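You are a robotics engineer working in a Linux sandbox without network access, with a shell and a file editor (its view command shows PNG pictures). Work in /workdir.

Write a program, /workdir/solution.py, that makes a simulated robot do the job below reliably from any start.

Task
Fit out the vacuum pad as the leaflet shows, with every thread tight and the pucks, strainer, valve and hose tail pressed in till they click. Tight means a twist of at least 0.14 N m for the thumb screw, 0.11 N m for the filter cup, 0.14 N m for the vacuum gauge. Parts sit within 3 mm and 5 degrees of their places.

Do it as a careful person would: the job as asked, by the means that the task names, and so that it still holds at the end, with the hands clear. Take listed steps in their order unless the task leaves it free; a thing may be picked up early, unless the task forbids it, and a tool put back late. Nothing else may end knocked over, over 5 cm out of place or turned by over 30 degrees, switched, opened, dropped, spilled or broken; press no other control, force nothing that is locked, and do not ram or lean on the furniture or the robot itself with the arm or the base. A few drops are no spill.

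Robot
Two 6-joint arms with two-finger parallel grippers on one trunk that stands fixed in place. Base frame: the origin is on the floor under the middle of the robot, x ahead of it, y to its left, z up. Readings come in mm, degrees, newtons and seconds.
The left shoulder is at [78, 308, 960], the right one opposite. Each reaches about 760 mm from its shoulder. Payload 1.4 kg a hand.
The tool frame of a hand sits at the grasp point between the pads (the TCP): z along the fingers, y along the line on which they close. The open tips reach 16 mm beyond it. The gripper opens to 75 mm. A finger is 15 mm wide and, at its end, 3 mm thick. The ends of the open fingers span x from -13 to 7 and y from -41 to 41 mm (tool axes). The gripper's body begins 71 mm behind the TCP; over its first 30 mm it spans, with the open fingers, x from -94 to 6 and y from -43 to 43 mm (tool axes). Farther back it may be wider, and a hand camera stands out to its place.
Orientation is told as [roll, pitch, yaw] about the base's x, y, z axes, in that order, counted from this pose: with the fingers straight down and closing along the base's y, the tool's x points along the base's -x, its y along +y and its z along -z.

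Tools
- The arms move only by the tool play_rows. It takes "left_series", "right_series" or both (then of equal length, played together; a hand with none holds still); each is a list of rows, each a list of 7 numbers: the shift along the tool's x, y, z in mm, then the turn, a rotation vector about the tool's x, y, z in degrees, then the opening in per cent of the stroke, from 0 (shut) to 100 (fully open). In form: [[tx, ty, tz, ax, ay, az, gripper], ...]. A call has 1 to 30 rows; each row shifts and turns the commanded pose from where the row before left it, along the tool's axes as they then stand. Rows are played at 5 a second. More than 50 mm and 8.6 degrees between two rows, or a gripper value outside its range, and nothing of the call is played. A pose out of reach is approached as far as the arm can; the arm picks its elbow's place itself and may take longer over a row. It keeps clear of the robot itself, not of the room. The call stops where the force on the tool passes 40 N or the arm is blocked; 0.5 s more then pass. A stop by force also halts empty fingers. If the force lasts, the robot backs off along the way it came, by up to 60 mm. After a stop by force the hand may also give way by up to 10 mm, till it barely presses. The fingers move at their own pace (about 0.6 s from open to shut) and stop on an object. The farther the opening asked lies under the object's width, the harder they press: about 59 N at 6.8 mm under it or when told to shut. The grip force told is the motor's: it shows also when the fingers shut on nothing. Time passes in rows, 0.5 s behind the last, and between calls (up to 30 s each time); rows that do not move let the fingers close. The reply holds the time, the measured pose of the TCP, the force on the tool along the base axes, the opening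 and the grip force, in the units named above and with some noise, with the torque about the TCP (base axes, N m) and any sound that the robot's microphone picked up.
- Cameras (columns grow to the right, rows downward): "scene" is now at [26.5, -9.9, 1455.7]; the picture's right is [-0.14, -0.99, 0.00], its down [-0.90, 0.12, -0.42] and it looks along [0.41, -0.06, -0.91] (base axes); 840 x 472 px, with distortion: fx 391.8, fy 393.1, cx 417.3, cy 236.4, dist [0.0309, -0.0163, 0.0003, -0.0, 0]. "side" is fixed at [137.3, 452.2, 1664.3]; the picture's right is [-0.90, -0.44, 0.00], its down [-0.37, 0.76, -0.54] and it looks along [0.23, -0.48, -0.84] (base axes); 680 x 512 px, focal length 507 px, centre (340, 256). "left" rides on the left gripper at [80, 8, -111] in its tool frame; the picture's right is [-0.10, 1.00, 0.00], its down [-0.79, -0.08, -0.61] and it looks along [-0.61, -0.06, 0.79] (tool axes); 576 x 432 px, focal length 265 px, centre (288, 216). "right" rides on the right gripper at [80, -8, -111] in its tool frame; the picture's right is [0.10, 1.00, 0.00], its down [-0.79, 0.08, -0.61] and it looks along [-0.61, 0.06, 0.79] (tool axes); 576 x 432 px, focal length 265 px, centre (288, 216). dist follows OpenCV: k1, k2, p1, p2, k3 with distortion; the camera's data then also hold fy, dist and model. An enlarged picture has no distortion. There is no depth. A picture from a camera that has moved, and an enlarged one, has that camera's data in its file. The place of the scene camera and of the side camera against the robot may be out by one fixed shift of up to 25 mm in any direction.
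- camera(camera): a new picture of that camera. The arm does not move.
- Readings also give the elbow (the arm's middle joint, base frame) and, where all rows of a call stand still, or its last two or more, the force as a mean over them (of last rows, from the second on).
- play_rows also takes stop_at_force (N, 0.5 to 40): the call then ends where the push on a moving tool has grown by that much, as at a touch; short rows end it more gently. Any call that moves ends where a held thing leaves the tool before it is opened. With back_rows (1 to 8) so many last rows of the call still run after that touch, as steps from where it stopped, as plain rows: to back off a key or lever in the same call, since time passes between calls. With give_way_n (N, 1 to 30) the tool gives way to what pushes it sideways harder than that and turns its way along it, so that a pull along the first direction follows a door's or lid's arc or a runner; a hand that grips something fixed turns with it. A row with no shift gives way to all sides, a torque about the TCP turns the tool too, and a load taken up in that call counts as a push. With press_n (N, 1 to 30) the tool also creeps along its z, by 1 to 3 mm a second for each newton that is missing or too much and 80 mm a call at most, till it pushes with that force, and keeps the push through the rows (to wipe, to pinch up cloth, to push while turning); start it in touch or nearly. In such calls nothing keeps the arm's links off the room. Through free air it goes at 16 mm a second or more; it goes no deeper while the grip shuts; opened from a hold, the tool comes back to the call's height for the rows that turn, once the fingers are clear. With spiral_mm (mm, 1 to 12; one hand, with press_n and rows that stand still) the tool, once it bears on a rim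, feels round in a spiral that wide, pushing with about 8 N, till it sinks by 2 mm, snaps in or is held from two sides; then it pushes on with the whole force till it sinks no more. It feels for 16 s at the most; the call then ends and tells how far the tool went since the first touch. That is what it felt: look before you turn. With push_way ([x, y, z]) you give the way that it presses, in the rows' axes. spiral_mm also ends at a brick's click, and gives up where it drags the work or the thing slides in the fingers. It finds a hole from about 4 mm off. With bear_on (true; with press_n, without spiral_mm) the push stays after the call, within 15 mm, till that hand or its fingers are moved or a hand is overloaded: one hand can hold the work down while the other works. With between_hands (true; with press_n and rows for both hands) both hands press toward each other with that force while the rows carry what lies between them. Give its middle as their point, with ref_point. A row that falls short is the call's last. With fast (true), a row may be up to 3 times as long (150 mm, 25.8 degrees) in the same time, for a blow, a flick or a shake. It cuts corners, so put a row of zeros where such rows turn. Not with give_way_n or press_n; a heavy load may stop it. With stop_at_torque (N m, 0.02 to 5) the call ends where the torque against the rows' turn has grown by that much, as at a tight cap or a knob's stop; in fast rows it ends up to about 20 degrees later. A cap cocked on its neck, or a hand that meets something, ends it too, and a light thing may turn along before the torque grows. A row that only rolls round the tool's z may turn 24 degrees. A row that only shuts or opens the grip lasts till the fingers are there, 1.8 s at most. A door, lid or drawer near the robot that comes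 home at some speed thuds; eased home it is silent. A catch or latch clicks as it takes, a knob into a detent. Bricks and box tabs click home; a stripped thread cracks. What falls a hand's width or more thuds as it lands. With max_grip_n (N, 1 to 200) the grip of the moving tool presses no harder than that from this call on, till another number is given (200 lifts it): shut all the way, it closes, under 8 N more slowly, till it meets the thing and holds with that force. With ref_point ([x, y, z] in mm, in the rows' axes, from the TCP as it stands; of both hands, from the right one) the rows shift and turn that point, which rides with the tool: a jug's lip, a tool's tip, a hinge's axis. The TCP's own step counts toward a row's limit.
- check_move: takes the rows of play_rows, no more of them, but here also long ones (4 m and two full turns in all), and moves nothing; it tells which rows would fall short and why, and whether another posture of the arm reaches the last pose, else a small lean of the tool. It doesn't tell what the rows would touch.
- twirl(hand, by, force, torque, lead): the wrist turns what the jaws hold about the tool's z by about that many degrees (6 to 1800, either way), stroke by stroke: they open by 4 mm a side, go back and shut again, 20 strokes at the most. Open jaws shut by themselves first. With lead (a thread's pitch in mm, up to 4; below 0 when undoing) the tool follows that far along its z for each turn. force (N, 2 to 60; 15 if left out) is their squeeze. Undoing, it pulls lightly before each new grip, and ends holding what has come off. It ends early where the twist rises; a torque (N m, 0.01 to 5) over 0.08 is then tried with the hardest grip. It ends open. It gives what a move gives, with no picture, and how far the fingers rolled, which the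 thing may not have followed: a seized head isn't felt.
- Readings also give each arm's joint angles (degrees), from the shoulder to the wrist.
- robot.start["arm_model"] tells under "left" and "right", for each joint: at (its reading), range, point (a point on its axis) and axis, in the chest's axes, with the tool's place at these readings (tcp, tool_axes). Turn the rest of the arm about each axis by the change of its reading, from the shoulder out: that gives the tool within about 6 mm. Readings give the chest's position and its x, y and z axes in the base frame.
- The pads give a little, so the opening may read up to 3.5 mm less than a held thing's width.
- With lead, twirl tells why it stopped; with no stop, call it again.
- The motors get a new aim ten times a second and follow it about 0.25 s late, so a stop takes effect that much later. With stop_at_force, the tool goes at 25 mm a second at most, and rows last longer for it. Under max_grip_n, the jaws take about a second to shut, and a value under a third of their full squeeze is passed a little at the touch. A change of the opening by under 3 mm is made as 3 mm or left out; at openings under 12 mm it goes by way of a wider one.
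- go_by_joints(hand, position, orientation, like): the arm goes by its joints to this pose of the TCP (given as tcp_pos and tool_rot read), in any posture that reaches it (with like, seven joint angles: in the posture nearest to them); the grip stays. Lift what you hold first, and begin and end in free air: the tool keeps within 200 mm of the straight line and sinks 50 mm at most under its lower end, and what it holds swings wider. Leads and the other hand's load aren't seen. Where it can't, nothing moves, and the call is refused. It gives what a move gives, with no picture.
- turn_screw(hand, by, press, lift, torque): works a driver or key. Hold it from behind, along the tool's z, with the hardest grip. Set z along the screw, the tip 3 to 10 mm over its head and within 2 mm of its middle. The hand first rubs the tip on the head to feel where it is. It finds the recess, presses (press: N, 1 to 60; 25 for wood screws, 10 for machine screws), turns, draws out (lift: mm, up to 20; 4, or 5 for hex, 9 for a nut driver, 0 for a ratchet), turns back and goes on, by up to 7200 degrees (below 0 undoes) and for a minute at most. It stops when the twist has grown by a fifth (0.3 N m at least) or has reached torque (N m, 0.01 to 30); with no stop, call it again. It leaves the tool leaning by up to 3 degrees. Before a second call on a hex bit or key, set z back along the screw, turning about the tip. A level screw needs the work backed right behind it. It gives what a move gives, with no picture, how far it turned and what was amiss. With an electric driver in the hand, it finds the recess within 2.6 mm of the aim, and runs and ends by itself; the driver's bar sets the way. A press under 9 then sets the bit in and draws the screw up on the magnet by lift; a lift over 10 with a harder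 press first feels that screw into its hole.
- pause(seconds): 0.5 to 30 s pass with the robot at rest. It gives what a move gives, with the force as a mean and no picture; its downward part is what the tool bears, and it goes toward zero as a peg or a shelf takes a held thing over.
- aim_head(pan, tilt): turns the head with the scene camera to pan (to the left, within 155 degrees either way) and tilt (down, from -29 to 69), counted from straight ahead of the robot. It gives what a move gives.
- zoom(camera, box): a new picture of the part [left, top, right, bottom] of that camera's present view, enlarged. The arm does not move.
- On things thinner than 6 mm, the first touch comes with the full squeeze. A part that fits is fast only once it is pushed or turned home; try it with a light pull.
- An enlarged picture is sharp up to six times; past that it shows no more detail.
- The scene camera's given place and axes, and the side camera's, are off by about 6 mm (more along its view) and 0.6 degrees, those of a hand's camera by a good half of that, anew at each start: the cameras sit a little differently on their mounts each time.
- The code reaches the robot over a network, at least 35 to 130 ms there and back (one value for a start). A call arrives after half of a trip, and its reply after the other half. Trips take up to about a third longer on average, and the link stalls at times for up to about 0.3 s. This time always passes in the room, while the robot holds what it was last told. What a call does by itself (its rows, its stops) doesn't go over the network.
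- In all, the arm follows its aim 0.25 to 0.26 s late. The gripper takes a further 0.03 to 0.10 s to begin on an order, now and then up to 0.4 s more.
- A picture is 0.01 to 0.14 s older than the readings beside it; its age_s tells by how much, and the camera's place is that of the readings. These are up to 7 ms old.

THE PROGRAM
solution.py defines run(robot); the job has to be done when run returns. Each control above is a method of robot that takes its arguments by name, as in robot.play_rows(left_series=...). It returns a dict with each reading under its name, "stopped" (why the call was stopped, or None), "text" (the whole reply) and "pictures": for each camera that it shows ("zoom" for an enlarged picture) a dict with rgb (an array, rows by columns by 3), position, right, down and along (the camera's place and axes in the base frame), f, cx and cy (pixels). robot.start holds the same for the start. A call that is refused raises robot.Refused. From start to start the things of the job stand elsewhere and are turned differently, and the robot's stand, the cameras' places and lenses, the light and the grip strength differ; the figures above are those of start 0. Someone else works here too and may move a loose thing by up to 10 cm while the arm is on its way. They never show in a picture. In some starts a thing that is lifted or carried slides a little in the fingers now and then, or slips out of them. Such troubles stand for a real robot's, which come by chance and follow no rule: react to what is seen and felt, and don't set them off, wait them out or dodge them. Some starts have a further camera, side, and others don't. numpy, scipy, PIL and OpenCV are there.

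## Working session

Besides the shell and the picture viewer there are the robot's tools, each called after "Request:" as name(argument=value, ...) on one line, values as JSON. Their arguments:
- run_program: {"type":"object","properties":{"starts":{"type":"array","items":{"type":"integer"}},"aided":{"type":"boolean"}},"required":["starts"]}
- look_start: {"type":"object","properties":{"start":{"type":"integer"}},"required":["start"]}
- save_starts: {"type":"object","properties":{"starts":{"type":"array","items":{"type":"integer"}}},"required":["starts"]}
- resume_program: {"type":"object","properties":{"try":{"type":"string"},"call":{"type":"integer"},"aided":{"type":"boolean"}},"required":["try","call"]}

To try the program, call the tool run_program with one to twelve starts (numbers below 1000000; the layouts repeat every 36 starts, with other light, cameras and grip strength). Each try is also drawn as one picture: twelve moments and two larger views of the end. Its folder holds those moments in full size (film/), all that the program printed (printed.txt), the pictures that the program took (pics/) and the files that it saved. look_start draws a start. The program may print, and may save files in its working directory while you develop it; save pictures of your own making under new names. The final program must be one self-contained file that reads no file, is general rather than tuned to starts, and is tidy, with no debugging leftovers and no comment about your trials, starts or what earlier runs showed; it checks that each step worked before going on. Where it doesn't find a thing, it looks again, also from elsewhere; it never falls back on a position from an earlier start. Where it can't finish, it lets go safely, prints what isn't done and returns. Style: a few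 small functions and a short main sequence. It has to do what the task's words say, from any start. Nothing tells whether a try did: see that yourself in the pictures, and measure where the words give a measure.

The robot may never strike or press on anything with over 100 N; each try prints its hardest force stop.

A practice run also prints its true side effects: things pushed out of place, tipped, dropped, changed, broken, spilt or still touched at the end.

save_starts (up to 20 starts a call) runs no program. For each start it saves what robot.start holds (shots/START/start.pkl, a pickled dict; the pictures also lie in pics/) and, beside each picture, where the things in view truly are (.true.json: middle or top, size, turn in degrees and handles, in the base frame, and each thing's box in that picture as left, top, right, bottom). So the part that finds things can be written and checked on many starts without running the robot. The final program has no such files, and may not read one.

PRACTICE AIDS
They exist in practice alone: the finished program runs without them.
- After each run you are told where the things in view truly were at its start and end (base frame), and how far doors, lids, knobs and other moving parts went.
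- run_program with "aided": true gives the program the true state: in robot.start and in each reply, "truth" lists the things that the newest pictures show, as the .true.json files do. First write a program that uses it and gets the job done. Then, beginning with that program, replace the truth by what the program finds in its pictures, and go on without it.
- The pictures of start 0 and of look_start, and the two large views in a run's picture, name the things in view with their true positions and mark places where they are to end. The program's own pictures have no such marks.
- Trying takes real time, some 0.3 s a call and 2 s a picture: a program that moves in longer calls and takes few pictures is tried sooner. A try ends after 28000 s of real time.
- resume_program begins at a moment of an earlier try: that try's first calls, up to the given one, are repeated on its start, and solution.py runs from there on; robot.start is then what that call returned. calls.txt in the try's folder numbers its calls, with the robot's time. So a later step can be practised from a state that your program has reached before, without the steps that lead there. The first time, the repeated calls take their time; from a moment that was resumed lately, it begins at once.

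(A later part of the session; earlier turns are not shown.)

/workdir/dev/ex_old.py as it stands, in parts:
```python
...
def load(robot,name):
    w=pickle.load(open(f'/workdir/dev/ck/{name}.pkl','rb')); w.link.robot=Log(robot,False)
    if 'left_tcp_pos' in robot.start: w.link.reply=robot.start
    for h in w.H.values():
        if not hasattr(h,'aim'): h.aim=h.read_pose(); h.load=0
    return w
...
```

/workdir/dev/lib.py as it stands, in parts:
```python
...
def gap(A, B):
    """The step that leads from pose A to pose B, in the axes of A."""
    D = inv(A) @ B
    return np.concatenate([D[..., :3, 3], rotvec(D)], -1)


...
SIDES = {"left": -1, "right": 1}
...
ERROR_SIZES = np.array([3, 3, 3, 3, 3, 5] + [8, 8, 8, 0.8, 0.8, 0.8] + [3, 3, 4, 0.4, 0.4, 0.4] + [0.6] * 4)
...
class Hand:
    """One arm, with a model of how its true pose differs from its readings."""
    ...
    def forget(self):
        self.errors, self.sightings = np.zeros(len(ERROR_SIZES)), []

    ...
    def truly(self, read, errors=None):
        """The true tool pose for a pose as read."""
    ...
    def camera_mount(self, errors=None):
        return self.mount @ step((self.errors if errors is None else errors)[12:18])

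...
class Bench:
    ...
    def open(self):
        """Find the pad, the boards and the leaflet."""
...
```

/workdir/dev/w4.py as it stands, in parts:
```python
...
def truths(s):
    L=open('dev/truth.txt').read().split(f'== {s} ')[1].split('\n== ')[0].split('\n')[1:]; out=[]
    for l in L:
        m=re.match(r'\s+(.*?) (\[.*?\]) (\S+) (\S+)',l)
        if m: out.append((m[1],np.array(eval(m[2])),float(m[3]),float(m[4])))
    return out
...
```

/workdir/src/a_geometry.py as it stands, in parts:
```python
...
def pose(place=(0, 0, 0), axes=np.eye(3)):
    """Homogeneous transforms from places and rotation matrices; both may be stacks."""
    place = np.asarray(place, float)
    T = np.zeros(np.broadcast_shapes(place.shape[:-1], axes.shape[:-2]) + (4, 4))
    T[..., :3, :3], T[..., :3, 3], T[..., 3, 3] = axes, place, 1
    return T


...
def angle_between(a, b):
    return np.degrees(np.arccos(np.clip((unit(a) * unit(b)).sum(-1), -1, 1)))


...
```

```bash
cd /workdir; cat dev/ex.py; cat sh.py; cat solution.py; ls dev dev/ck runs
```

```text
import sys,time,os,traceback,copy; sys.path.insert(0,'/workdir/dev')
import lib
from lib import *
from dbg import *
np.set_printoptions(precision=1,suppress=True,linewidth=200)
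def start_no(): return int(os.getcwd().split('start')[-1].split('_')[0])
NS=[0]
def slim(v):
    v=copy.copy(v); v.rgb=v.rgb.astype(np.float16); return v
def _shot(label,view,things,others=(),crop=None,thing=None,head=None):
    NS[0]+=1; os.makedirs('sh',exist_ok=True); name='sh/%03d_%s'%(NS[0],label.replace(' ','_')); note('   #%d'%NS[0],label)
    cv2.imwrite(name+'.jpg',overlay(view,things,others,crop=crop,up=1 if crop is None else 400)[...,::-1])
    if label!='survey': pickle.dump(dict(view=slim(view),things=[(t.kind,t.T) for t in things],others=[(t.kind,t.T,[k for k in FINGERS if FINGERS[k] is t.shape]) for t in others],thing=thing and (thing.kind,thing.T)),open(name+'.pkl','wb'))
def load_shot(f):
    d=pickle.load(open(f,'rb')); v=d['view']; v.rgb=v.rgb.astype(np.float32)
    return v,[Thing(*t) for t in d['things']],[Thing(k,T,FINGERS[w[0]] if w else None) for k,T,w in d['others']],d['thing'] and Thing(*d['thing'])
def safe(f):
    def run(robot):
        LOG[0]=open('log.txt','w'); SHOT[0]=_shot; t0=time.process_time()
        try: f(Log(robot,False))
        except Exception as e:
            m=('ERR',repr(e),[(x.lineno,x.name) for x in traceback.extract_tb(e.__traceback__)[1:]]); print(*m); note(*m)
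        print('cpu',round(time.process_time()-t0))
    return run
def dump(b,path):
    R=b.link.robot; b.link.robot=None; vs=b.view,b.overview; b.view,b.overview=map(slim,vs)
    pickle.dump(b,open(path,'wb')); b.link.robot=R; b.view,b.overview=vs
    if R: note('checkpoint',path,'call',R.n)
def undump(path,robot=None):
    b=pickle.load(open(path,'rb'))
    for v in b.view,b.overview: v.rgb=v.rgb.astype(np.float32)
    for t in b.things(): t.shape=SHAPES[t.kind]
    b.__dict__.setdefault('doubted',[]); b.link.robot=robot
    if robot and 'left_tcp_pos' in robot.start: b.link.reply=robot.start
    return b
def begin(robot):
    b=Bench(robot); b.open(); b.find_parts(b.view); shot('survey',b.view,b.things(b.leaflet))
    for h,bd in zip(b.hands,b.boards): b.calibrate(h,bd)
    return b
def jobs(b,which=None,tries=3,stop=False):
    if not hasattr(b,'seats'): b.seats=leaflet_steps()
    for k,seat in enumerate(b.seats):
        if seat.done or which is not None and k not in which: continue
        t=b.link.reply['time']; note('=====',k,seat.kind,t); ok=persist(b,fit_part,seat,tries=tries); print(k,seat.kind[:5],'ok' if ok else 'FAIL',round(b.link.reply['time']-t),end='; ')
        if not ok and (stop or k==0): return
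import sys,glob,cv2,numpy as np
sys.path.insert(0,'/workdir/dev')
from ex import *
# sh.py run size n n n  (n may be 12c for a crop on the last thing)
run=sorted(glob.glob(f'/workdir/runs/*{sys.argv[1]}*'))[-1]; size=int(sys.argv[2]); ims=[]; lab=[]
for a in sys.argv[3:]:
    f=glob.glob(run+'/sh/%03d_*.jpg'%int(a.rstrip('c')))[0]
    if a.endswith('c'):
        v,th,o,_=load_shot(f[:-3]+'pkl'); im=overlay(v,th,o,crop=(th[-1].middle(),th[-1].shape.radius+6),up=size)
    else:
        im=cv2.imread(f)[...,::-1]; k=size/max(im.shape[:2]); im=cv2.resize(im,None,fx=k,fy=k,interpolation=cv2.INTER_AREA)
    ims.append(im); lab.append(os.path.basename(f)[:-4])
sheet(ims,max(1,1900//size),labels=lab)
import sys; sys.path.insert(0,'/workdir/dev')
from ex import *
@safe
def run(robot):
    b=Bench(robot); b.open(); out={}
    for h,bd in zip(b.hands,b.boards):
        b.calibrate(h,bd); relief=Relief(b.things(),b.table+62); n0=len(h.sightings)
        for fx,count in (b.pad,16),(bd,8):
            P=b.outlooks(h,fx.middle()+15*Z,(170,260),60,relief); P=P[angle_between((P@h.mount)[:,:3,3]-fx.middle(),Z)<62]
            q=h.reach(P)[0]*[1,1,1,1,1.5,.6]; ch=[0]
            while len(ch)<count: ch.append(np.min([norm(q-q[k],axis=1) for k in ch],0).argmax())
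            for k in range(1,count): ch[k:]=sorted(ch[k:],key=lambda o:abs(q[o]-q[ch[k-1]]).max())
            for T in P[ch]:
                try: h.travel(T,relief)
                except Trouble as e: note(e,h.reach(T)[0],h.joints(),b.link.reply['text'][-300:]); continue
                v=h.look(); s=refine(v,Thing(fx.kind,fx.T),h.fingers(),18,3,8,(10,10)); note(h.name,s.quality,s.middle()-fx.middle(),h.joints())
                if s.quality>.6: h.sightings.append((h.read_pose(),fx.T@inv(s.T)@v.C))
        h.park(relief); out[h.name]=(n0,h.sightings)
    pickle.dump(out,open(f'/workdir/dev/ck/wide{start_no()}.pkl','wb'))
dev:
__pycache__
cal.pkl
cal2.pkl
cal_1.0.pkl
cal_1.0.pkl2
cal_2.2.pkl
cal_2.2.pkl2
ck
conv.py
dbg.py
dims.py
ex.py
ex_old.py
kin.py
lib.py
p1.py
src_ctx2
src_ctx4
sv0.pkl
sv1.pkl
sv10.pkl
sv11.pkl
sv2.pkl
sv3.pkl
sv4.pkl
sv5.pkl
sv6.pkl
sv7.pkl
sv8.pkl
sv9.pkl
t1.py
t10.py
t2.py
t3.py
t4.py
t5.py
t6.py
t7.py
t8.py
t9.py
truth.txt
u1.py
u2.py
u3.py
u4.py
u5.py
u6.py
u7.py
u8.py
u9.py
v1.py
v2.py
v3.py
v4.py
vis.py
w1.py
w2.py
w3.py
w4.py
w5.py

dev/ck:
b0.pkl
b1.pkl
b10.pkl
b11.pkl
b12.pkl
b13.pkl
b14.pkl
b15.pkl
b2.pkl
b3.pkl
b4.pkl
b5.pkl
b6.pkl
b7.pkl
b8.pkl
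b9.pkl
c4.pkl
d0.pkl
d1.pkl
d10.pkl
d11.pkl
d12.pkl
d13.pkl
d14.pkl
d15.pkl
d2.pkl
d3.pkl
d4.pkl
d5.pkl
d6.pkl
d7.pkl
d8.pkl
d9.pkl
s8.pkl
s8m.pkl
s8p.pkl
s8s.pkl
s8t.pkl
wide4.pkl
wide8.pkl

runs:
001_start0
003_start0
004_start8
005_start4
005_start5
005_start8
006_start8
007_start8
008_start0
008_start1
008_start10
008_start11
008_start2
008_start3
008_start4
008_start5
008_start6
008_start7
008_start8
008_start9
010_start12
010_start13
010_start14
010_start15
010_start16
010_start17
010_start18
010_start19
011_start7
012_start7
013_start7
014_start8
015_start8
016_start8
017_start8
018_start8
019_start3
019_start8
020_start3
020_start8
021_start8
022_start8
023_start8
024_start8
025_start8
026_start8
027_start8
028_start8
029_start1
030_start1
031_start1
031_start10
031_start12
031_start13
031_start14
031_start15
031_start2
031_start4
032_start4
033_start4
033_start8
```

```bash
cd /workdir; cat dev/dbg.py; cat runs/033_start4/log.txt | cut -c1-260; echo; grep -v "^left\|^right" runs/033_start8/log.txt | cut -c1-300; ls pics | head -50
```

```text
import numpy as np, cv2, pickle
def overlay(view, things, others=(), crop=None, up=1, img=None, col=(255,0,255)):
    im=np.clip(view.rgb if img is None else img,0,255).astype(np.uint8)
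    if crop is None: lo=np.zeros(2,int); hi=view.size
    else:
        c=view.project(crop[0]); r=crop[1]*view.scale(crop[0]); lo=np.clip(c-r,0,view.size-2).astype(int); hi=np.clip(c+r,lo+2,view.size).astype(int)
    im=np.ascontiguousarray(im[lo[1]:hi[1],lo[0]:hi[0]])
    if up>20: up=up/max(im.shape[:2])
    im=cv2.resize(im,None,fx=up,fy=up,interpolation=cv2.INTER_CUBIC)
    for t in things:
        px=view.edges(t,[o for o in others if o is not t])[2]
        for u in (px-lo+.5)*up-.5:
            if 0<=u[0]<im.shape[1]-1 and 0<=u[1]<im.shape[0]-1: im[int(u[1]+.5),int(u[0]+.5)]=col
    return im
def sheet(ims,cols,out='/workdir/pics/m.png',labels=None):
    H=max(i.shape[0] for i in ims);W=max(i.shape[1] for i in ims);rows=(len(ims)+cols-1)//cols
    m=np.zeros((rows*H,min(cols,len(ims))*W,3),np.uint8)
    for k,i in enumerate(ims):
        y,x=k//cols*H,k%cols*W; m[y:y+i.shape[0],x:x+i.shape[1]]=i
        if labels: cv2.putText(m,labels[k],(x+2,y+12),0,.42,(255,255,0),1,cv2.LINE_AA)
    cv2.imwrite(out,m[...,::-1])
class Log:
    def __init__(s,robot,keep=True): s.r=robot;s.log=[];s.start=robot.start;s.Refused=robot.Refused;s.keep=keep;s.n=0
    def __getattr__(s,n):
        def f(**k):
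            s.n+=1
            try: r=getattr(s.r,n)(**k)
            except s.r.Refused as e:
                print('refused',n,e); raise
            if s.keep: s.log.append((n,k,r))
            return r
        return f
    def save(s): pickle.dump((s.start,s.log),open('log.pkl','wb'))
calibrated left [32.6 22.   7.7  4.  19.6  3.7 22.   3.9  7.2 17.7 16.8] 7
calibrated left [29.9  7.   3.4  1.6  2.3  0.4  1.   1.9  3.8  2.8  1.3] 10
left 0.7 [-0.3 -0.8 -0.6] [ 49.   21.2 111.    9.2  96.   10.9]
left 0.74 [-0.7 -0.9 -0.1] [ 55.8  39.3  74.   47.1 102.1 -49.9]
left 0.8 [-0.7 -0.3 -0.3] [  66.2   40.6   83.3   42.4  121.4 -106.4]
left 0.81 [ 1.1  1.1 -0.3] [ 60.1  22.5 117.3   3.5 108.5 -83.9]
left 0.77 [-0.5 -0.  -0.3] [  44.5   23.8  106.8   20.    79.8 -108.2]
left 0.67 [-0.5 -0.8  0.6] [ 29.1  44.3  74.2  50.2  49.9 -94.8]
left 0.62 [-1.2 -2.7  0.4] [ 41.8  64.7  32.8  69.9  73.9 -26.8]
left 0.67 [ 1.  -0.4  1.5] [35.7 43.7 74.5 39.6 68.8  8.4]
left 0.84 [ 1.2 -0.5  1.3] [25.8 68.6 36.9 73.  53.2 57.4]
left 0.84 [-0.8 -1.9  1.2] [30.5 50.1 67.9 53.  65.7 97. ]
left 0.87 [ 0.7 -0.1  1.1] [ 25.8  36.4 101.4  19.6  55.1 107.1]
left 0.8 [ 0.5 -0.2  0.5] [ 48.   34.2  84.8  41.4  99.6 107.1]
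left 0.76 [ 0.4 -0.2  0.2] [ 59.3  55.9  47.6  71.8 122.3 109.8]
left 0.62 [ 0.8 -2.  -0.3] [ 61.4  35.5  91.5  25.4 124.1  37.7]
left 0.72 [ 0.1 -1.   0. ] [ 64.   53.9  54.2  59.3 124.3   9.7]
left 0.82 [-0.8  0.2 -0. ] [  64.1   66.1   36.8   79.2  117.8 -105.7]
left 0.6 [ 1.2 -0.8 -0.1] [  7.8  21.5 101.5  49.1  74.1 -50.3]
left 0.63 [ 0.5 -0.9 -1. ] [  22.    -2.8  145.6    7.9   90.9 -106.1]
left 0.79 [ 0.3  0.4 -0.7] [ 48.9  34.2 103.1  48.2 129.3 -55.8]
left 0.69 [ 0.   2.3 -0.2] [ 32.9  54.6  60.3  77.7 111.3 -15.2]
left 0.71 [-0.1 -0.1  0.2] [-5.5 41.4 82.5 69.5 68.2 88. ]
left 0.57 [ 1.1 -0.2 -1.2] [ 27.4  -8.2 147.7   5.7 110.3  63.4]
left 0.57 [0.1 1.4 0.1] [ 42.7  37.   87.8  68.  131.1 106.2]
left 0.71 [ 1.1  0.3 -1. ] [ -5.8   0.7 147.4   3.4  67.7 101. ]
calibrated right [23.3 11.4  4.9  2.5  2.7  1.6  2.1  0.6  2.8  1.6  0.9] 11
right 0.81 [-0.5  2.   0.2] [ 23.9  45.2  61.4  73.3  77.7 -21.9]
right 0.67 [0.4 0.2 1.2] [  7.   40.2  80.4  66.9  49.6 -94.2]
right 0.71 [-0.9  1.9  0.2] [ 13.5  12.9 120.5  26.4  57.9 -85.1]
right 0.8 [-0.   1.1 -0.2] [ 27.5  18.6 104.7  37.   85.   -9.3]
right 0.7 [ 0.4 -0.4  0.3] [ 13.4   4.1 134.7   6.9  67.4  13.9]
right 0.7 [-0.3  0.4 -0.5] [ 32.   -5.8 148.5  -7.4  95.6  24.3]
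right 0.71 [-0.1  0.3 -0.2] [ 37.6   8.8 121.   25.6 107.1  70.5]
right 0.72 [-0.6  0.5  0.3] [ 53.1  33.3  92.3  53.8 131.   77. ]
right 0.82 [ 1.  -1.2 -0.1] [ 48.3  36.3  82.8  56.8 115.7 -11.3]
right 0.8 [ 0.1  0.9 -0.1] [ 59.7  21.1 119.7  22.3 130.6 -36.6]
right 0.85 [ 0.7 -1.1 -0. ] [  44.6   14.1  118.5   29.9  104.1 -104.3]
right 0.87 [-1.3 -0.7  0. ] [  59.4   43.3   84.1   65.8  127.5 -101.4]
right 0.83 [-0.7 -0.5  0.6] [  36.5   40.8   78.3   65.7   89.8 -105.9]
right 0.86 [-0.3 -0.7  0.2] [-3.2 50.3 79.  68.7 45.7 63.4]
right 0.8 [-0.4  1.2  0.2] [ 10.4  16.3 116.   34.2  67.5 109.4]
right 0.74 [-1.3  0.1  0.4] [27.7 45.5 65.3 75.4 95.7 99.1]
right 0.66 [-0.  -1.6 -0.2] [  9.3   9.6 124.8  26.6 113.4 -26.9]
right 0.67 [-0.5  0.4  0.1] [ 11.1  50.7  71.1  75.6 113.2 -54.8]
right 0.54 [-1.3  0.2  0.3] [ -23.2   44.3   72.6   79.5   65.8 -102.8]
right 0.59 [0.7 0.1 0.3] [ -29.6    6.5  127.5   32.2   59.3 -106.1]
right 0.59 [ 0.5  1.6 -0.2] [-24.3  -5.7 145.    5.6  75.2  19.1]
right 0.55 [ 0.4  0.4 -0.5] [ -8.6   9.9 122.2  33.3 102.7  98.3]
right 0.56 [-1.2  0.   0.4] [  7.   44.6  73.2  77.  121.9  81.7]
right 0.65 [-0.5  0.5  1.2] [-36.   36.5  90.   67.6  65.3 105.2]

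calibrated left [18.3  9.4  2.1  1.2  2.5  0.8  1.7  1.6  4.7  2.5  2.6] 11
calibrated right [29.3  6.4  3.4  3.1  1.3  0.7  3.2  1.6  0.7  0.6  1.9] 9
a.png
b.png
leaf0.png
leaf1.png
leaf2.png
m.png
mos0.png
mos1.png
mos2.png
mos3.png
parts0.png
parts1.png
starts0.png
starts1.png
```

View /workdir/start0/pics/000_scene.png

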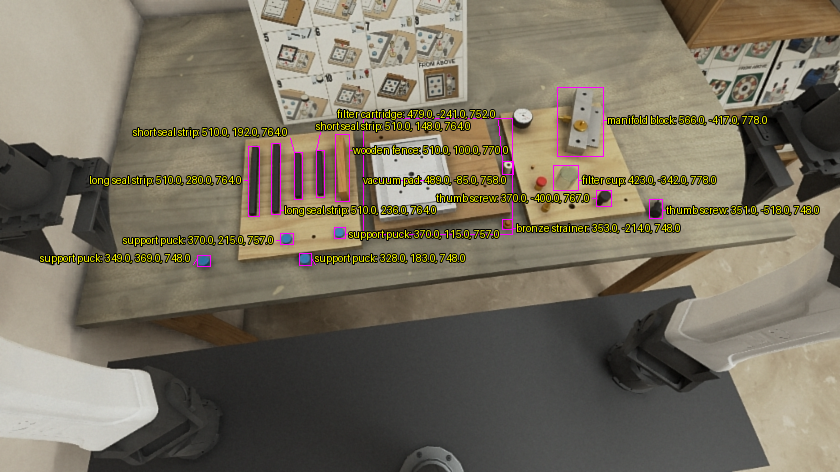

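View /workdir/pics/leaf0.png

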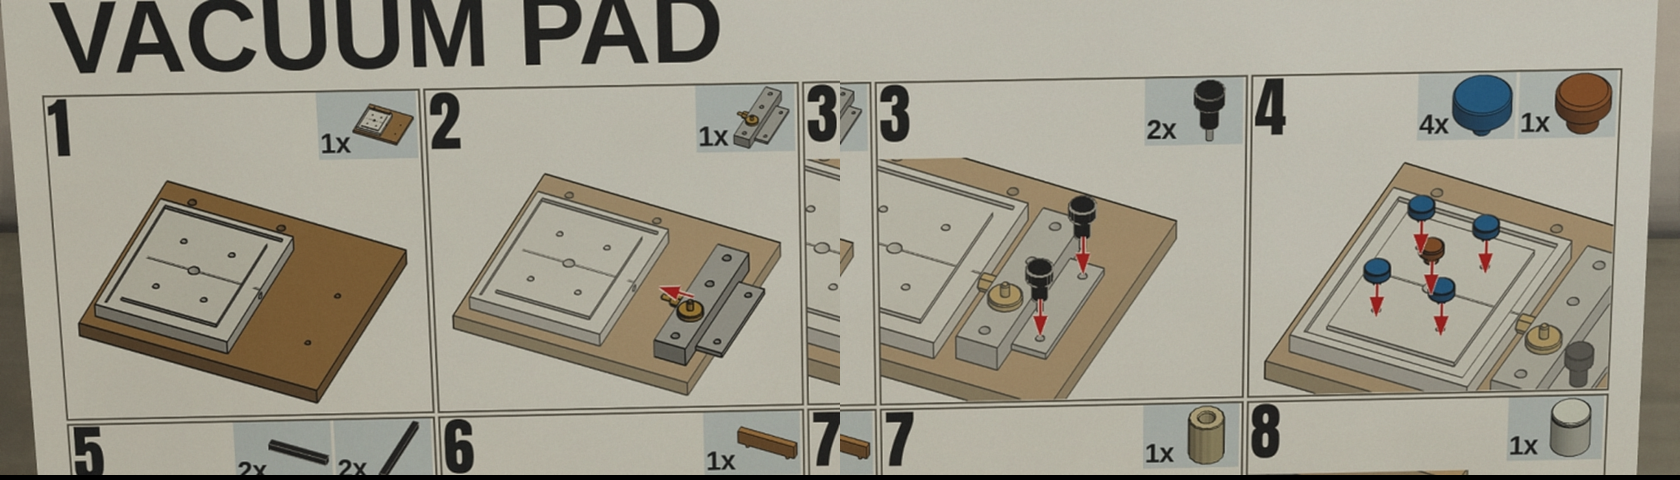

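```bash
cd /workdir; cat > dev/x1.py <<'E'
from ex import *
import types
def mk(name):
    h=Hand.__new__(Hand); h.name=name; h.side=s=SIDES[name]
    axes = np.array([[0.0973 * s, -0.7875, -0.6086], [0.9952, 0.0768 * s, 0.0597 * s], [0, -0.6116, 0.7912]])
    h.mount = pose([80.5, -8 * s, -111], Rotation.from_matrix(axes).as_matrix()); h.forget(); return h
def fitm(h,S):
    reads,cams=(np.array(c) for c in zip(*S))
    def mis(x):
        e=x*ERROR_SIZES; a=gap(h.truly(reads,e)@h.camera_mount(e),cams)
        return np.concatenate([(a/[.6,.6,.5,.12,.12,.12]).ravel(),x])
    h.errors=least_squares(mis,np.zeros(len(ERROR_SIZES)),loss='soft_l1',f_scale=2).x*ERROR_SIZES
def tcp_err(h,S):
    reads,cams=(np.array(c) for c in zip(*S))
    tool=cams@inv(h.camera_mount()); P=h.truly(reads)
    return tool[:,:3,3]-P[:,:3,3], gap(P,tool)[:,3:], angle_between(P[:,:3,2],-Z)
if __name__=='__main__':
  for s in 4,8:
    D=pickle.load(open(f'ck/wide{s}.pkl','rb'))
    for name,(n0,S) in D.items():
        h=mk(name); fitm(h,S[:n0]); d,r,t=tcp_err(h,S[n0:]); e0=h.errors.copy()
        print(s,name,len(S),'narrow->wide rms',np.sqrt((d**2).mean(0)),np.sqrt((r**2).mean(0)).round(2),'max',norm(d,axis=1).max().round(1),'tilts',t.min().round(),t.max().round())
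        fitm(h,S); d,r,t=tcp_err(h,S); print('   all rms',np.sqrt((d**2).mean(0)),np.sqrt((r**2).mean(0)).round(2),'max',norm(d,axis=1).max().round(1)); print('   ',e0,'\n   ',h.errors)
E
cd dev; OMP_NUM_THREADS=1 python3 x1.py
```

```text
4 left 32 narrow->wide rms [0.8 0.9 0.6] [0.2 0.1 0.1] max 2.7 tilts 19.0 43.0
   all rms [0.7 0.8 0.5] [0.2 0.1 0.1] max 2.4
    [-0.9  0.   0.6  0.1 -2.2 -3.4 35.  -5.5  4.2  0.3 -0.9 -0.4  0.2 -0.   3.5 -0.3 -0.2 -0.1  0.2  0.1  0.7  0.2] 
    [-0.9  0.2  0.6 -0.1 -2.2 -3.4 34.7 -5.8  6.2  0.2 -1.  -0.4  0.2 -0.2  3.2 -0.3 -0.2 -0.1  0.2  0.2  0.8  0.4]
4 right 30 narrow->wide rms [0.5 0.9 0.4] [0.1 0.1 0.2] max 1.8 tilts 6.0 47.0
   all rms [0.5 0.8 0.3] [0.1 0.1 0.1] max 1.8
    [-0.9  0.7  0.3  1.4 -0.3 -1.1 34.8  0.2  5.6 -0.2 -1.   0.8 -0.3 -6.3 -3.6 -0.1  0.1  0.1  0.1 -0.2  0.7  0.5] 
    [-0.9  0.8  0.2  1.3 -0.2 -1.1 35.4  0.4  6.4 -0.1 -1.1  0.8 -0.4 -6.2 -3.7 -0.1  0.1  0.1  0.1  0.   0.8  0.6]
8 left 33 narrow->wide rms [0.9 1.1 0.5] [0.2 0.1 0.2] max 3.0 tilts 11.0 43.0
   all rms [0.8 1.  0.5] [0.1 0.1 0.1] max 2.6
    [  0.2   0.1   0.4   0.7  -0.3  -6.1   2.2 -22.7   8.8   0.2  -0.6   0.8  -3.1  -1.1  -0.8  -0.2   0.1   0.3   0.3   0.1   0.7   0.5] 
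    [  0.2   0.    0.4   0.9  -0.2  -6.1   2.5 -23.4   8.5   0.   -0.7   0.8  -3.3  -0.9  -1.4  -0.3   0.1   0.3   0.4  -0.2   0.9   0.5]
8 right 26 narrow->wide rms [0.7 1.1 0.5] [0.1 0.1 0.1] max 2.0 tilts 10.0 44.0
   all rms [0.5 0.9 0.3] [0.1 0.1 0.1] max 1.7
    [  0.7   0.7  -0.6  -0.8   3.   -1.5  -9.4 -17.3   9.7   0.2  -0.8   0.4  -0.7   1.1   0.4  -0.2  -0.3  -0.2   0.1   0.2   1.    0.5] 
    [  0.7   0.9  -0.4  -0.9   2.8  -1.6  -9.3 -17.2  10.7   0.1  -0.9   0.4  -0.4   1.   -0.1  -0.1  -0.3  -0.2   0.1   0.1   0.8   0.5]
```

```bash
cd /workdir; cut -c1-190 runs/032_start4/log.txt | grep -v "^found" | head -150; cat lst.py; cat dev/w4.py
```

```text
   #1 survey
calibrated left [33.2 11.6  2.1  2.3  1.8  1.8  2.7  0.5  3.7  2.6  1.5] 11
calibrated right [23.7  9.1  7.9  3.7  1.9  2.9  1.4  1.2  2.3  0.7  2.1] 9
checkpoint /workdir/dev/ck/c4.pkl call 60
 work pad 0.71 [ 0.   0.6 -0.4  0.2 -0.3  0. ]
drag 86.84 7.6 [-87.7   0.9   0.7]
   #2 survey
===== 0 manifold 135.8
   #3 inspect
 seen manifold 0.78 [ 2.7  0.1 -1.1] 9.83
take manifold right 5.8 tilt 0.31 36 52
   #4 hover
 seen manifold 0.68 [-0.3  1.2 -0.2] 10.21
 grip 35.9 [-0.   0.8 -0.7  0.   0.   0.2]
 held 0.6 [-0.3 -0.3  0.2 -0.   0.1 -0. ]
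arrive manifold 0.78 tilt 9.66
 work pad 0.63 [-0.9 -0.4  0.8 -0.1  0.3 -0.1]
 held 0.7 [ 0.  -0.   0.2 -0.1  0.1  0. ]
   #5 aim
  slide [  2.2 -10.    0.2  -1.   -0.6   0.4]
  slide [  2.  -10.1  -0.   -1.1  -0.4   0.6]
  slide [  2.8 -10.    0.6  -1.5  -0.7   0.7]
  slide [-0.2  1.6 -0.6  0.4 -0.2 -0. ]
  slide [ 0.2  2.3 -0.6  0.4 -0.1 -0. ]
 work pad 0.67 [-0.   0.5 -0.1  0.   0.  -0. ]
measure manifold 0.82 [ 0.7  0.1 -0.7  0.3 -0.2  0.1]
   #6 measure
===== 1 screw 194.5
   #7 inspect
 seen screw 0.7 [-2.   1.7  5. ] 1.39
take screw right 2.41 tilt 1.39 22.0 38.0
   #8 hover
 seen screw 0.78 [0.3 1.  1.1] 0.61
 grip 21.0 [ 1.2  1.2  1.  -0.1  0.3  0. ]
 held 0.75 [ 0.1 -0.4 -0.3 -0.2  0.2 -0. ]
arrive screw 0.32 tilt 0.06
 work pad 0.51 [ 0.3  0.3 -0.7  0.  -0.   0.2]
 held 0.7 [ 0.1  0.1 -0.3 -0.1  0.2  0. ]
   #9 aim
  peck 14 [0. 0.] [-2.4 -0.3 13.6  0.1  0.3 -0.1] 7.6
  peck 14 [-0.3  0.3] [-0.5  0.2  7.4  0.1  0.1 -0. ] 0.1
  peck 8 [0. 0.] [ 0.8  0.3  6.8  0.1 -0.3 -0. ] 4.2
  peck 8 [-0.3  0.3] [ 0.3 -0.5  4.5  0.  -0.2 -0.1] 4.6
 work pad 0.51 [ 1.  -0.7  0.5  0.   0.  -0.1]
measure screw 0.78 [ 0.3 -0.5  4.1  0.1  0.   0. ]
   #10 measure
 work pad 0.62 [-0.7  1.8  0.4  0.4  0.1  0.4]
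measure screw 0.8 [-0.8  0.7  3.5 -0.8 -0.8  0. ]
   #11 measure
strokes right 21
  stroke 243.9 20.8 [   2.1    1.2    0.8   -0.9    0.1 -160.1] 0.01 
  stroke 253.2 21.0 [   1.9    1.3    0.6   -1.3   -0.  -160.1] 0.08 
  stroke 263.2 21.0 [   1.4    1.2    1.6   -1.1   -0.3 -160.5] 0.04 
  stroke 272.5 21.1 [   1.7    1.3    1.9   -1.1   -0.4 -160.4] 0.04 
  stroke 282.1 21.0 [   1.9    1.2    0.9   -1.    -0.4 -160.4] 0.05 
  stroke 291.4 20.8 [   1.9    1.3    1.9   -1.    -0.2 -160.5] 0.05 
  stroke 301.4 20.8 [   2.1    1.4    1.3   -0.8   -0.  -160.2] 0.03 
  stroke 310.3 20.8 [   1.8    1.2    2.5   -0.3   -0.4 -160.4] 0.03 
  stroke 320.1 21.0 [   2.1    1.6    1.7   -0.3   -0.1 -160.4] 0.02 
  stroke 330.4 21.1 [   1.9    1.1    2.2   -0.6   -0.3 -160.6] 0.06 
  stroke 338.5 21.1 [ 1.9  1.1  1.5 -0.6  0.4 62.3] -0.04 stopped in row 5 (right hand): the torque grew by the amount asked; the commanded pose is now the measured one
  stroke 343.8 20.8 [-0.2  0.8  2.   0.  -0.2  6.7] -0.06 stopped in row 4 (right hand): the torque grew by the amount asked; the commanded pose is now the measured one
 work pad 0.64 [ 1.3 -1.4 -0.   0.   0.  -0.3]
measure screw 0.8 [-0.5  0.2  0.  -0.5 -0.3  0. ]
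   #12 measure
===== 2 screw 347.9
   #13 inspect
 seen screw 0.66 [ 1.  -0.8 -1.6] 76.84
take screw right 17.5 tilt 16.84 22.0 38.0
   #14 hover
 seen screw 0.69 [-0.8 -0.5 -1.3] 78.32
 grip 20.6 [ 1.3 -0.1  0.4 -0.1  0.2 -0.1]
 held 0.75 [-0.3 -0.4  0.7 -0.1  0.5  0. ]
arrive screw 16.69 tilt 62.18
 work pad 0.5 [-5.2  3.4  2.3 -0.2 -0.1 -0. ]
 held 0.61 [ 1.9  0.2  0.6  0.2 -4.5  0. ]
   #15 aim
  peck 14 [0. 0.] [ 3.8  1.4 10.9  0.4 -0.7  0.1] 2.3
  peck 8 [0. 0.] [ 4.   0.3  5.7  0.2 -1.5  0.3] 1.1
  peck 8 [-0.3  0.3] [ 3.9 -0.5  4.1  0.1 -1.2 -0.4] 0.5
 work pad 0.56 [ 3.9 -4.9 -6.1 -0.3 -0.1 -0.5]
measure screw 0.65 [ 1.3  3.6  8.1  1.3 -0.2  0. ]
   #16 measure
TROUBLE the screw is not on its seat 382.2
   #17 survey
   #18 inspect
 seen screw 0.5 [ 6.7  6.3 -0.4] 36.81
take screw left 5.2 tilt 26.81 22.0 38.0
   #19 hover
 seen screw 0.22 [ 7.   2.5 -2.2] 38.59
TROUBLE the screw is not where it was 414.4
===== 3 puck 414.4
   #20 survey
   #21 inspect
 seen puck 0.87 [ 3.7  0.8 -7.1] 7.56
take puck left 3.24 tilt 7.56 20.0 36.0
   #22 hover
 seen puck 0.77 [ 1.5  0.2 -0.9] 5.46
 grip 18.4 [ 3.3 -1.   0.3  0.   0.6 -0.1]
 held 0.38 [ 0.   1.3 -0.3  5.   1.5 -0. ]
arrive puck 0.45 tilt 0.64
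 work pad 0.76 [-0.5 -1.1 -0.3 -0.1  0.1 -0.2]
 held 0.61 [ 0.   1.2 -0.4  4.5  1.3  0. ]
   #23 aim
  peck 9 [0. 0.] [-0.6  2.5 10.5  0.5 -0.2 -0.1] 6.9
  peck 9 [-0.3  0.3] [-0.8  2.4 10.4  0.4 -0.2  0. ] 7.2
  peck 9 [ 0.1 -0.6] [-0.9  0.5 10.4  0.3  0.2  0. ] 8.2
  peck 9 [0.5 0.6] [ 1.4 -0.6 10.5 -0.  -0.2  0.1] 8.3
  peck 9 [-0.9 -0.2] [ 1.  -0.9 10.5  0.1 -0.3  0.1] 8.4
  peck 9 [ 0.8 -0.5] [ 1.2 -0.6 10.5  0.1 -0.3 -0.2] 8.3
 work pad 0.71 [ 1.6  1.3  0.6 -0.1  0.1  0.4]
 held 0.45 [ 0.2 -0.4 -0.4 -1.6 -0.5 -0. ]
   #24 aim
  peck 9 [-0.3  1.1] [-0.   0.6  2.5 -0.3 -0.3  0.1] 2.4
 work pad 0.73 [-0.   0.4  0.5  0.  -0.1 -0.1]
measure puck 0.87 [ 0.6  0.4  3.  -2.1  2.2  0. ]
   #25 measure
 work pad 0.64 [ 0.   0.5 -0.4 -0.1  0.1  0. ]
  poke 5.5 [-0.3, 0.7, 5.5] [-0.4  3.9  1.8]
  poke 11.0 [0.5, 0.3, 10.5] [-0.2  5.   3. ]
   << heard: snap
  poke 16.5 [0.1, -1.2, 15.7] [-0.6  5.9  4.6]
 work pad 0.63 [-0.6 -0.7  0.5  0.  -0.1 -0.2]
measure puck 0.85 [-1.1  0.4  2.5  1.5 -1.4  0. ]
   #26 measure
TROUBLE the puck is not fast yet 489.6
   #27 survey
 work pad 0.64 [-1.6 -0.5  0.2 -0.1  0.2  0. ]
measure puck 0.86 [-0.6 -0.7  4.6  1.2 -2.3  0. ]
   #28 measure
 work pad 0.64 [ 0. -0.  0. -0.  0. -0.]
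measure puck 0.85 [-0.5 -0.7  4.7  2.  -4.   0. ]
   #29 measure
TROUBLE the puck is not fast yet 510.4
===== 4 puck 510.4
   #30 survey
   #31 inspect
 seen puck 0.77 [ 1.8 -2.5 -3. ] 22.17
take puck right 10.99 tilt 22.17 20.0 27.0
   #32 hover
 seen puck 0.64 [-2.5 -0.7 -2.4] 22.25
take puck right 11.38 tilt 14.44 20.0 27.0
   #33 hover
 seen puck 0.75 [0.7 0.6 0.1] 20.56
 grip 0 [  5.9   1.7 -12.9   0.3   1.7   0.5]
TROUBLE the fingers missed the puck 553.8
TROUBLE the right arm did not get to its aim 558.8
import json,glob,sys,pickle
for s in sorted(int(x.split('/')[1]) for x in glob.glob('shots/*')):
    things={}
    for f in glob.glob(f'shots/{s}/pics/*.true.json'):
        for t in json.load(open(f))['things']:
            things[(t['name'],tuple(t['centre']))]=t
    st=pickle.load(open(f'shots/{s}/start.pkl','rb'))
    print('==',s,list(st['pictures']),st['chest position'],st['left_tcp_pos'],st['right_tcp_pos'],st['head pan, tilt'])
    for k in sorted(things):
        t=things[k]; print('  ',t['name'],t['centre'],t['yaw'],t['tilt'],t['foot_top_z'], t['size'] if s==0 or t['name'] in ('vacuum gauge','hose tail') or 'valve' in t['name'] else '', {k:v for k,v in t.items() if k not in ('name','centre','yaw','tilt','foot_top_z','size','box')} or '')
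from ex import *
import re
def truths(s):
    L=open('dev/truth.txt').read().split(f'== {s} ')[1].split('\n== ')[0].split('\n')[1:]; out=[]
    for l in L:
        m=re.match(r'\s+(.*?) (\[.*?\]) (\S+) (\S+)',l)
        if m: out.append((m[1],np.array(eval(m[2])),float(m[3]),float(m[4])))
    return out
def placed(b,s):
    tr=truths(s); f=lambda n:[t for t in tr if t[0]==n][0]; p=f('vacuum pad'); d=b.boards[0].T[:3,3]-b.boards[1].T[:3,3]; R=turn(Z,np.degrees(np.arctan2(-d[0],d[1])))
    return [(n,b.pad.middle()+carry(R,q-p[1]),a,t) for n,q,a,t in tr]
if __name__=='__main__':
  ims=[]
  for s,name in ((0,'filter cup'),(9,'filter cup'),(2,'filter cup'),(0,'filter cartridge'),(10,'filter cartridge'),(14,'filter cartridge')):
    b=undump(f'dev/ck/b{s}.pkl'); p=[q for n,q,_,_ in placed(b,s) if n==name][0]; v,_=patch(b.view,p,42,.28); t=tones(v)
    g=lambda x,lo,hi: cv2.applyColorMap(np.clip((x-lo)/(hi-lo)*255,0,255).astype(np.uint8),cv2.COLORMAP_TURBO)[...,::-1]
    ims.append(np.vstack([np.clip(v.rgb,0,255).astype(np.uint8),g(t[...,1],-.2,.6),g(t[...,2],-.05,.25)]))
  sheet(ims,6)
```

```bash
cd /workdir; cat > dev/x2.py <<'E'
import sys; sys.path.insert(0,'dev')
from w4 import *
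for s in range(24):
    tr=truths(s); p=[t for t in tr if t[0]=='vacuum pad'][0]
    print(s,'pad',p[1][:2].astype(int),int(p[2]),'|',' '.join('%s:%d'%(n.split()[-1][:4] if 'strip' not in n else n[0]+'str',t) for n,q,a,t in tr if t>3))
print([t[0] for t in truths(0)])
E
OMP_NUM_THREADS=1 python3 dev/x2.py; head -30 dev/truth.txt
```

```text
0 pad [489 -85] -89 | stra:180 scre:78
1 pad [530 110] -90 | puck:180 puck:180 scre:78
2 pad [471 -39] -87 | lstr:34 puck:4 scre:78
3 pad [530 -40] -90 | cart:90 puck:180 scre:78
4 pad [430 -90] -90 | bloc:10 sstr:18 puck:51 scre:78
5 pad [430  10] -90 | scre:78
6 pad [521 -84] -89 | cart:90 sstr:90 scre:78
7 pad [461 -81] -92 | puck:180 scre:78 scre:78
8 pad [430 -90] -90 | puck:180 puck:90
9 pad [380 -40] -90 | cup:90 bloc:12 puck:51 puck:4 scre:77
10 pad [553 -81] 176 | stra:180 bloc:16 puck:180 puck:90 scre:78
11 pad [485  -3] -90 | puck:180 puck:51 scre:78
12 pad [430 -40] -90 | scre:78
13 pad [406 -88] -85 | lstr:90 bloc:12 scre:78
14 pad [480 -40] -90 | lstr:180 scre:78
15 pad [480 -40] -90 | cart:90 puck:180 scre:77
16 pad [517  14] -91 | stra:64 puck:51
17 pad [430 -40] -90 | stra:64 scre:78
18 pad [457 -97] -93 | bloc:13 scre:78
19 pad [480 -40] -90 | puck:51 scre:78
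20 pad [423 -31] -88 | lstr:90 puck:180 scre:78 scre:77
21 pad [430 -90] -90 | puck:180 puck:51 scre:78
22 pad [422 -48] -92 | sstr:16 puck:51 puck:4 scre:78
23 pad [427 -40] -88 | bloc:18 puck:90 puck:51 scre:78
['bronze strainer', 'filter cartridge', 'filter cup', 'long seal strip', 'long seal strip', 'manifold block', 'short seal strip', 'short seal strip', 'support puck', 'support puck', 'support puck', 'support puck', 'thumb screw', 'thumb screw', 'vacuum pad', 'wooden fence']
== 0 ['scene', 'right', 'left', 'side'] [0.1, -0.0, 960.0] [285.4, 425.4, 963.5] [234.0, -492.9, 987.5] [-7.8, 65.3]
   bronze strainer [353.0, -214.0, 748.0] -6.0 180 [740.0, 756.0] [19.0, 19.0, 16.0] 
   filter cartridge [479.0, -241.0, 752.0] -74.0 0 [740.0, 764.0] [18.0, 18.0, 24.0] 
   filter cup [423.0, -342.0, 778.0] 87.0 0 [758.0, 798.0] [36.0, 36.0, 40.0] 
   long seal strip [510.0, 236.0, 764.0] -90.0 0 [758.0, 771.0] [12.0, 162.0, 13.0] 
   long seal strip [510.0, 280.0, 764.0] -90.0 0 [758.0, 771.0] [12.0, 162.0, 13.0] 
   manifold block [566.0, -417.0, 778.0] -113.0 0 [758.0, 799.0] [94.0, 164.0, 41.0] 
   short seal strip [510.0, 148.0, 764.0] -90.0 0 [758.0, 771.0] [12.0, 106.0, 13.0] 
   short seal strip [510.0, 192.0, 764.0] -90.0 0 [758.0, 771.0] [12.0, 106.0, 13.0] 
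   support puck [328.0, 183.0, 748.0] 171.0 0 [740.0, 757.0] [20.0, 20.0, 17.0] 
   support puck [349.0, 369.0, 748.0] 54.0 0 [740.0, 757.0] [20.0, 20.0, 17.0] 
   support puck [370.0, 115.0, 757.0] -90.0 0 [749.0, 766.0] [20.0, 20.0, 17.0] 
   support puck [370.0, 215.0, 757.0] -90.0 0 [749.0, 766.0] [20.0, 20.0, 17.0] 
   thumb screw [351.0, -518.0, 748.0] -82.0 78 [730.0, 766.0] [22.0, 22.0, 46.0] 
   thumb screw [370.0, -400.0, 767.0] -90.0 0 [744.0, 790.0] [22.0, 22.0, 46.0] 
   vacuum pad [489.0, -85.0, 758.0] -89.0 0 [740.0, 777.0] [270.0, 240.0, 37.0] 
   wooden fence [510.0, 100.0, 770.0] 0.0 0 [746.0, 794.0] [140.0, 16.0, 48.0] 
== 1 ['scene', 'right', 'left', 'side'] [-0.1, 0.1, 960.0] [309.8, 248.3, 1014.4] [291.2, -423.0, 964.8] [22.6, 67.1]
   bronze strainer [420.0, -145.0, 758.0] -90.0 0 [750.0, 766.0]  
   filter cartridge [453.0, -142.0, 770.0] 97.0 0 [758.0, 782.0]  
   filter cup [542.0, -112.0, 778.0] 75.0 0 [758.0, 798.0]  
   long seal strip [560.0, 436.0, 764.0] -90.0 0 [758.0, 771.0]  
   long seal strip [560.0, 480.0, 764.0] -90.0 0 [758.0, 771.0]  
   manifold block [560.0, -211.0, 778.0] -90.0 0 [758.0, 799.0]  
   short seal strip [428.0, 266.0, 746.0] 92.0 0 [740.0, 753.0]  
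   short seal strip [503.0, 408.0, 764.0] -94.0 0 [758.0, 771.0]  
   support puck [353.0, 455.0, 748.0] 41.0 180 [740.0, 757.0]  
   support puck [397.0, 529.0, 748.0] -126.0 0 [740.0, 757.0]  
   support puck [420.0, 465.0, 757.0] -179.0 0 [749.0, 766.0]  
   support puck [569.0, 533.0, 748.0] 101.0 180 [740.0, 757.0]  
```

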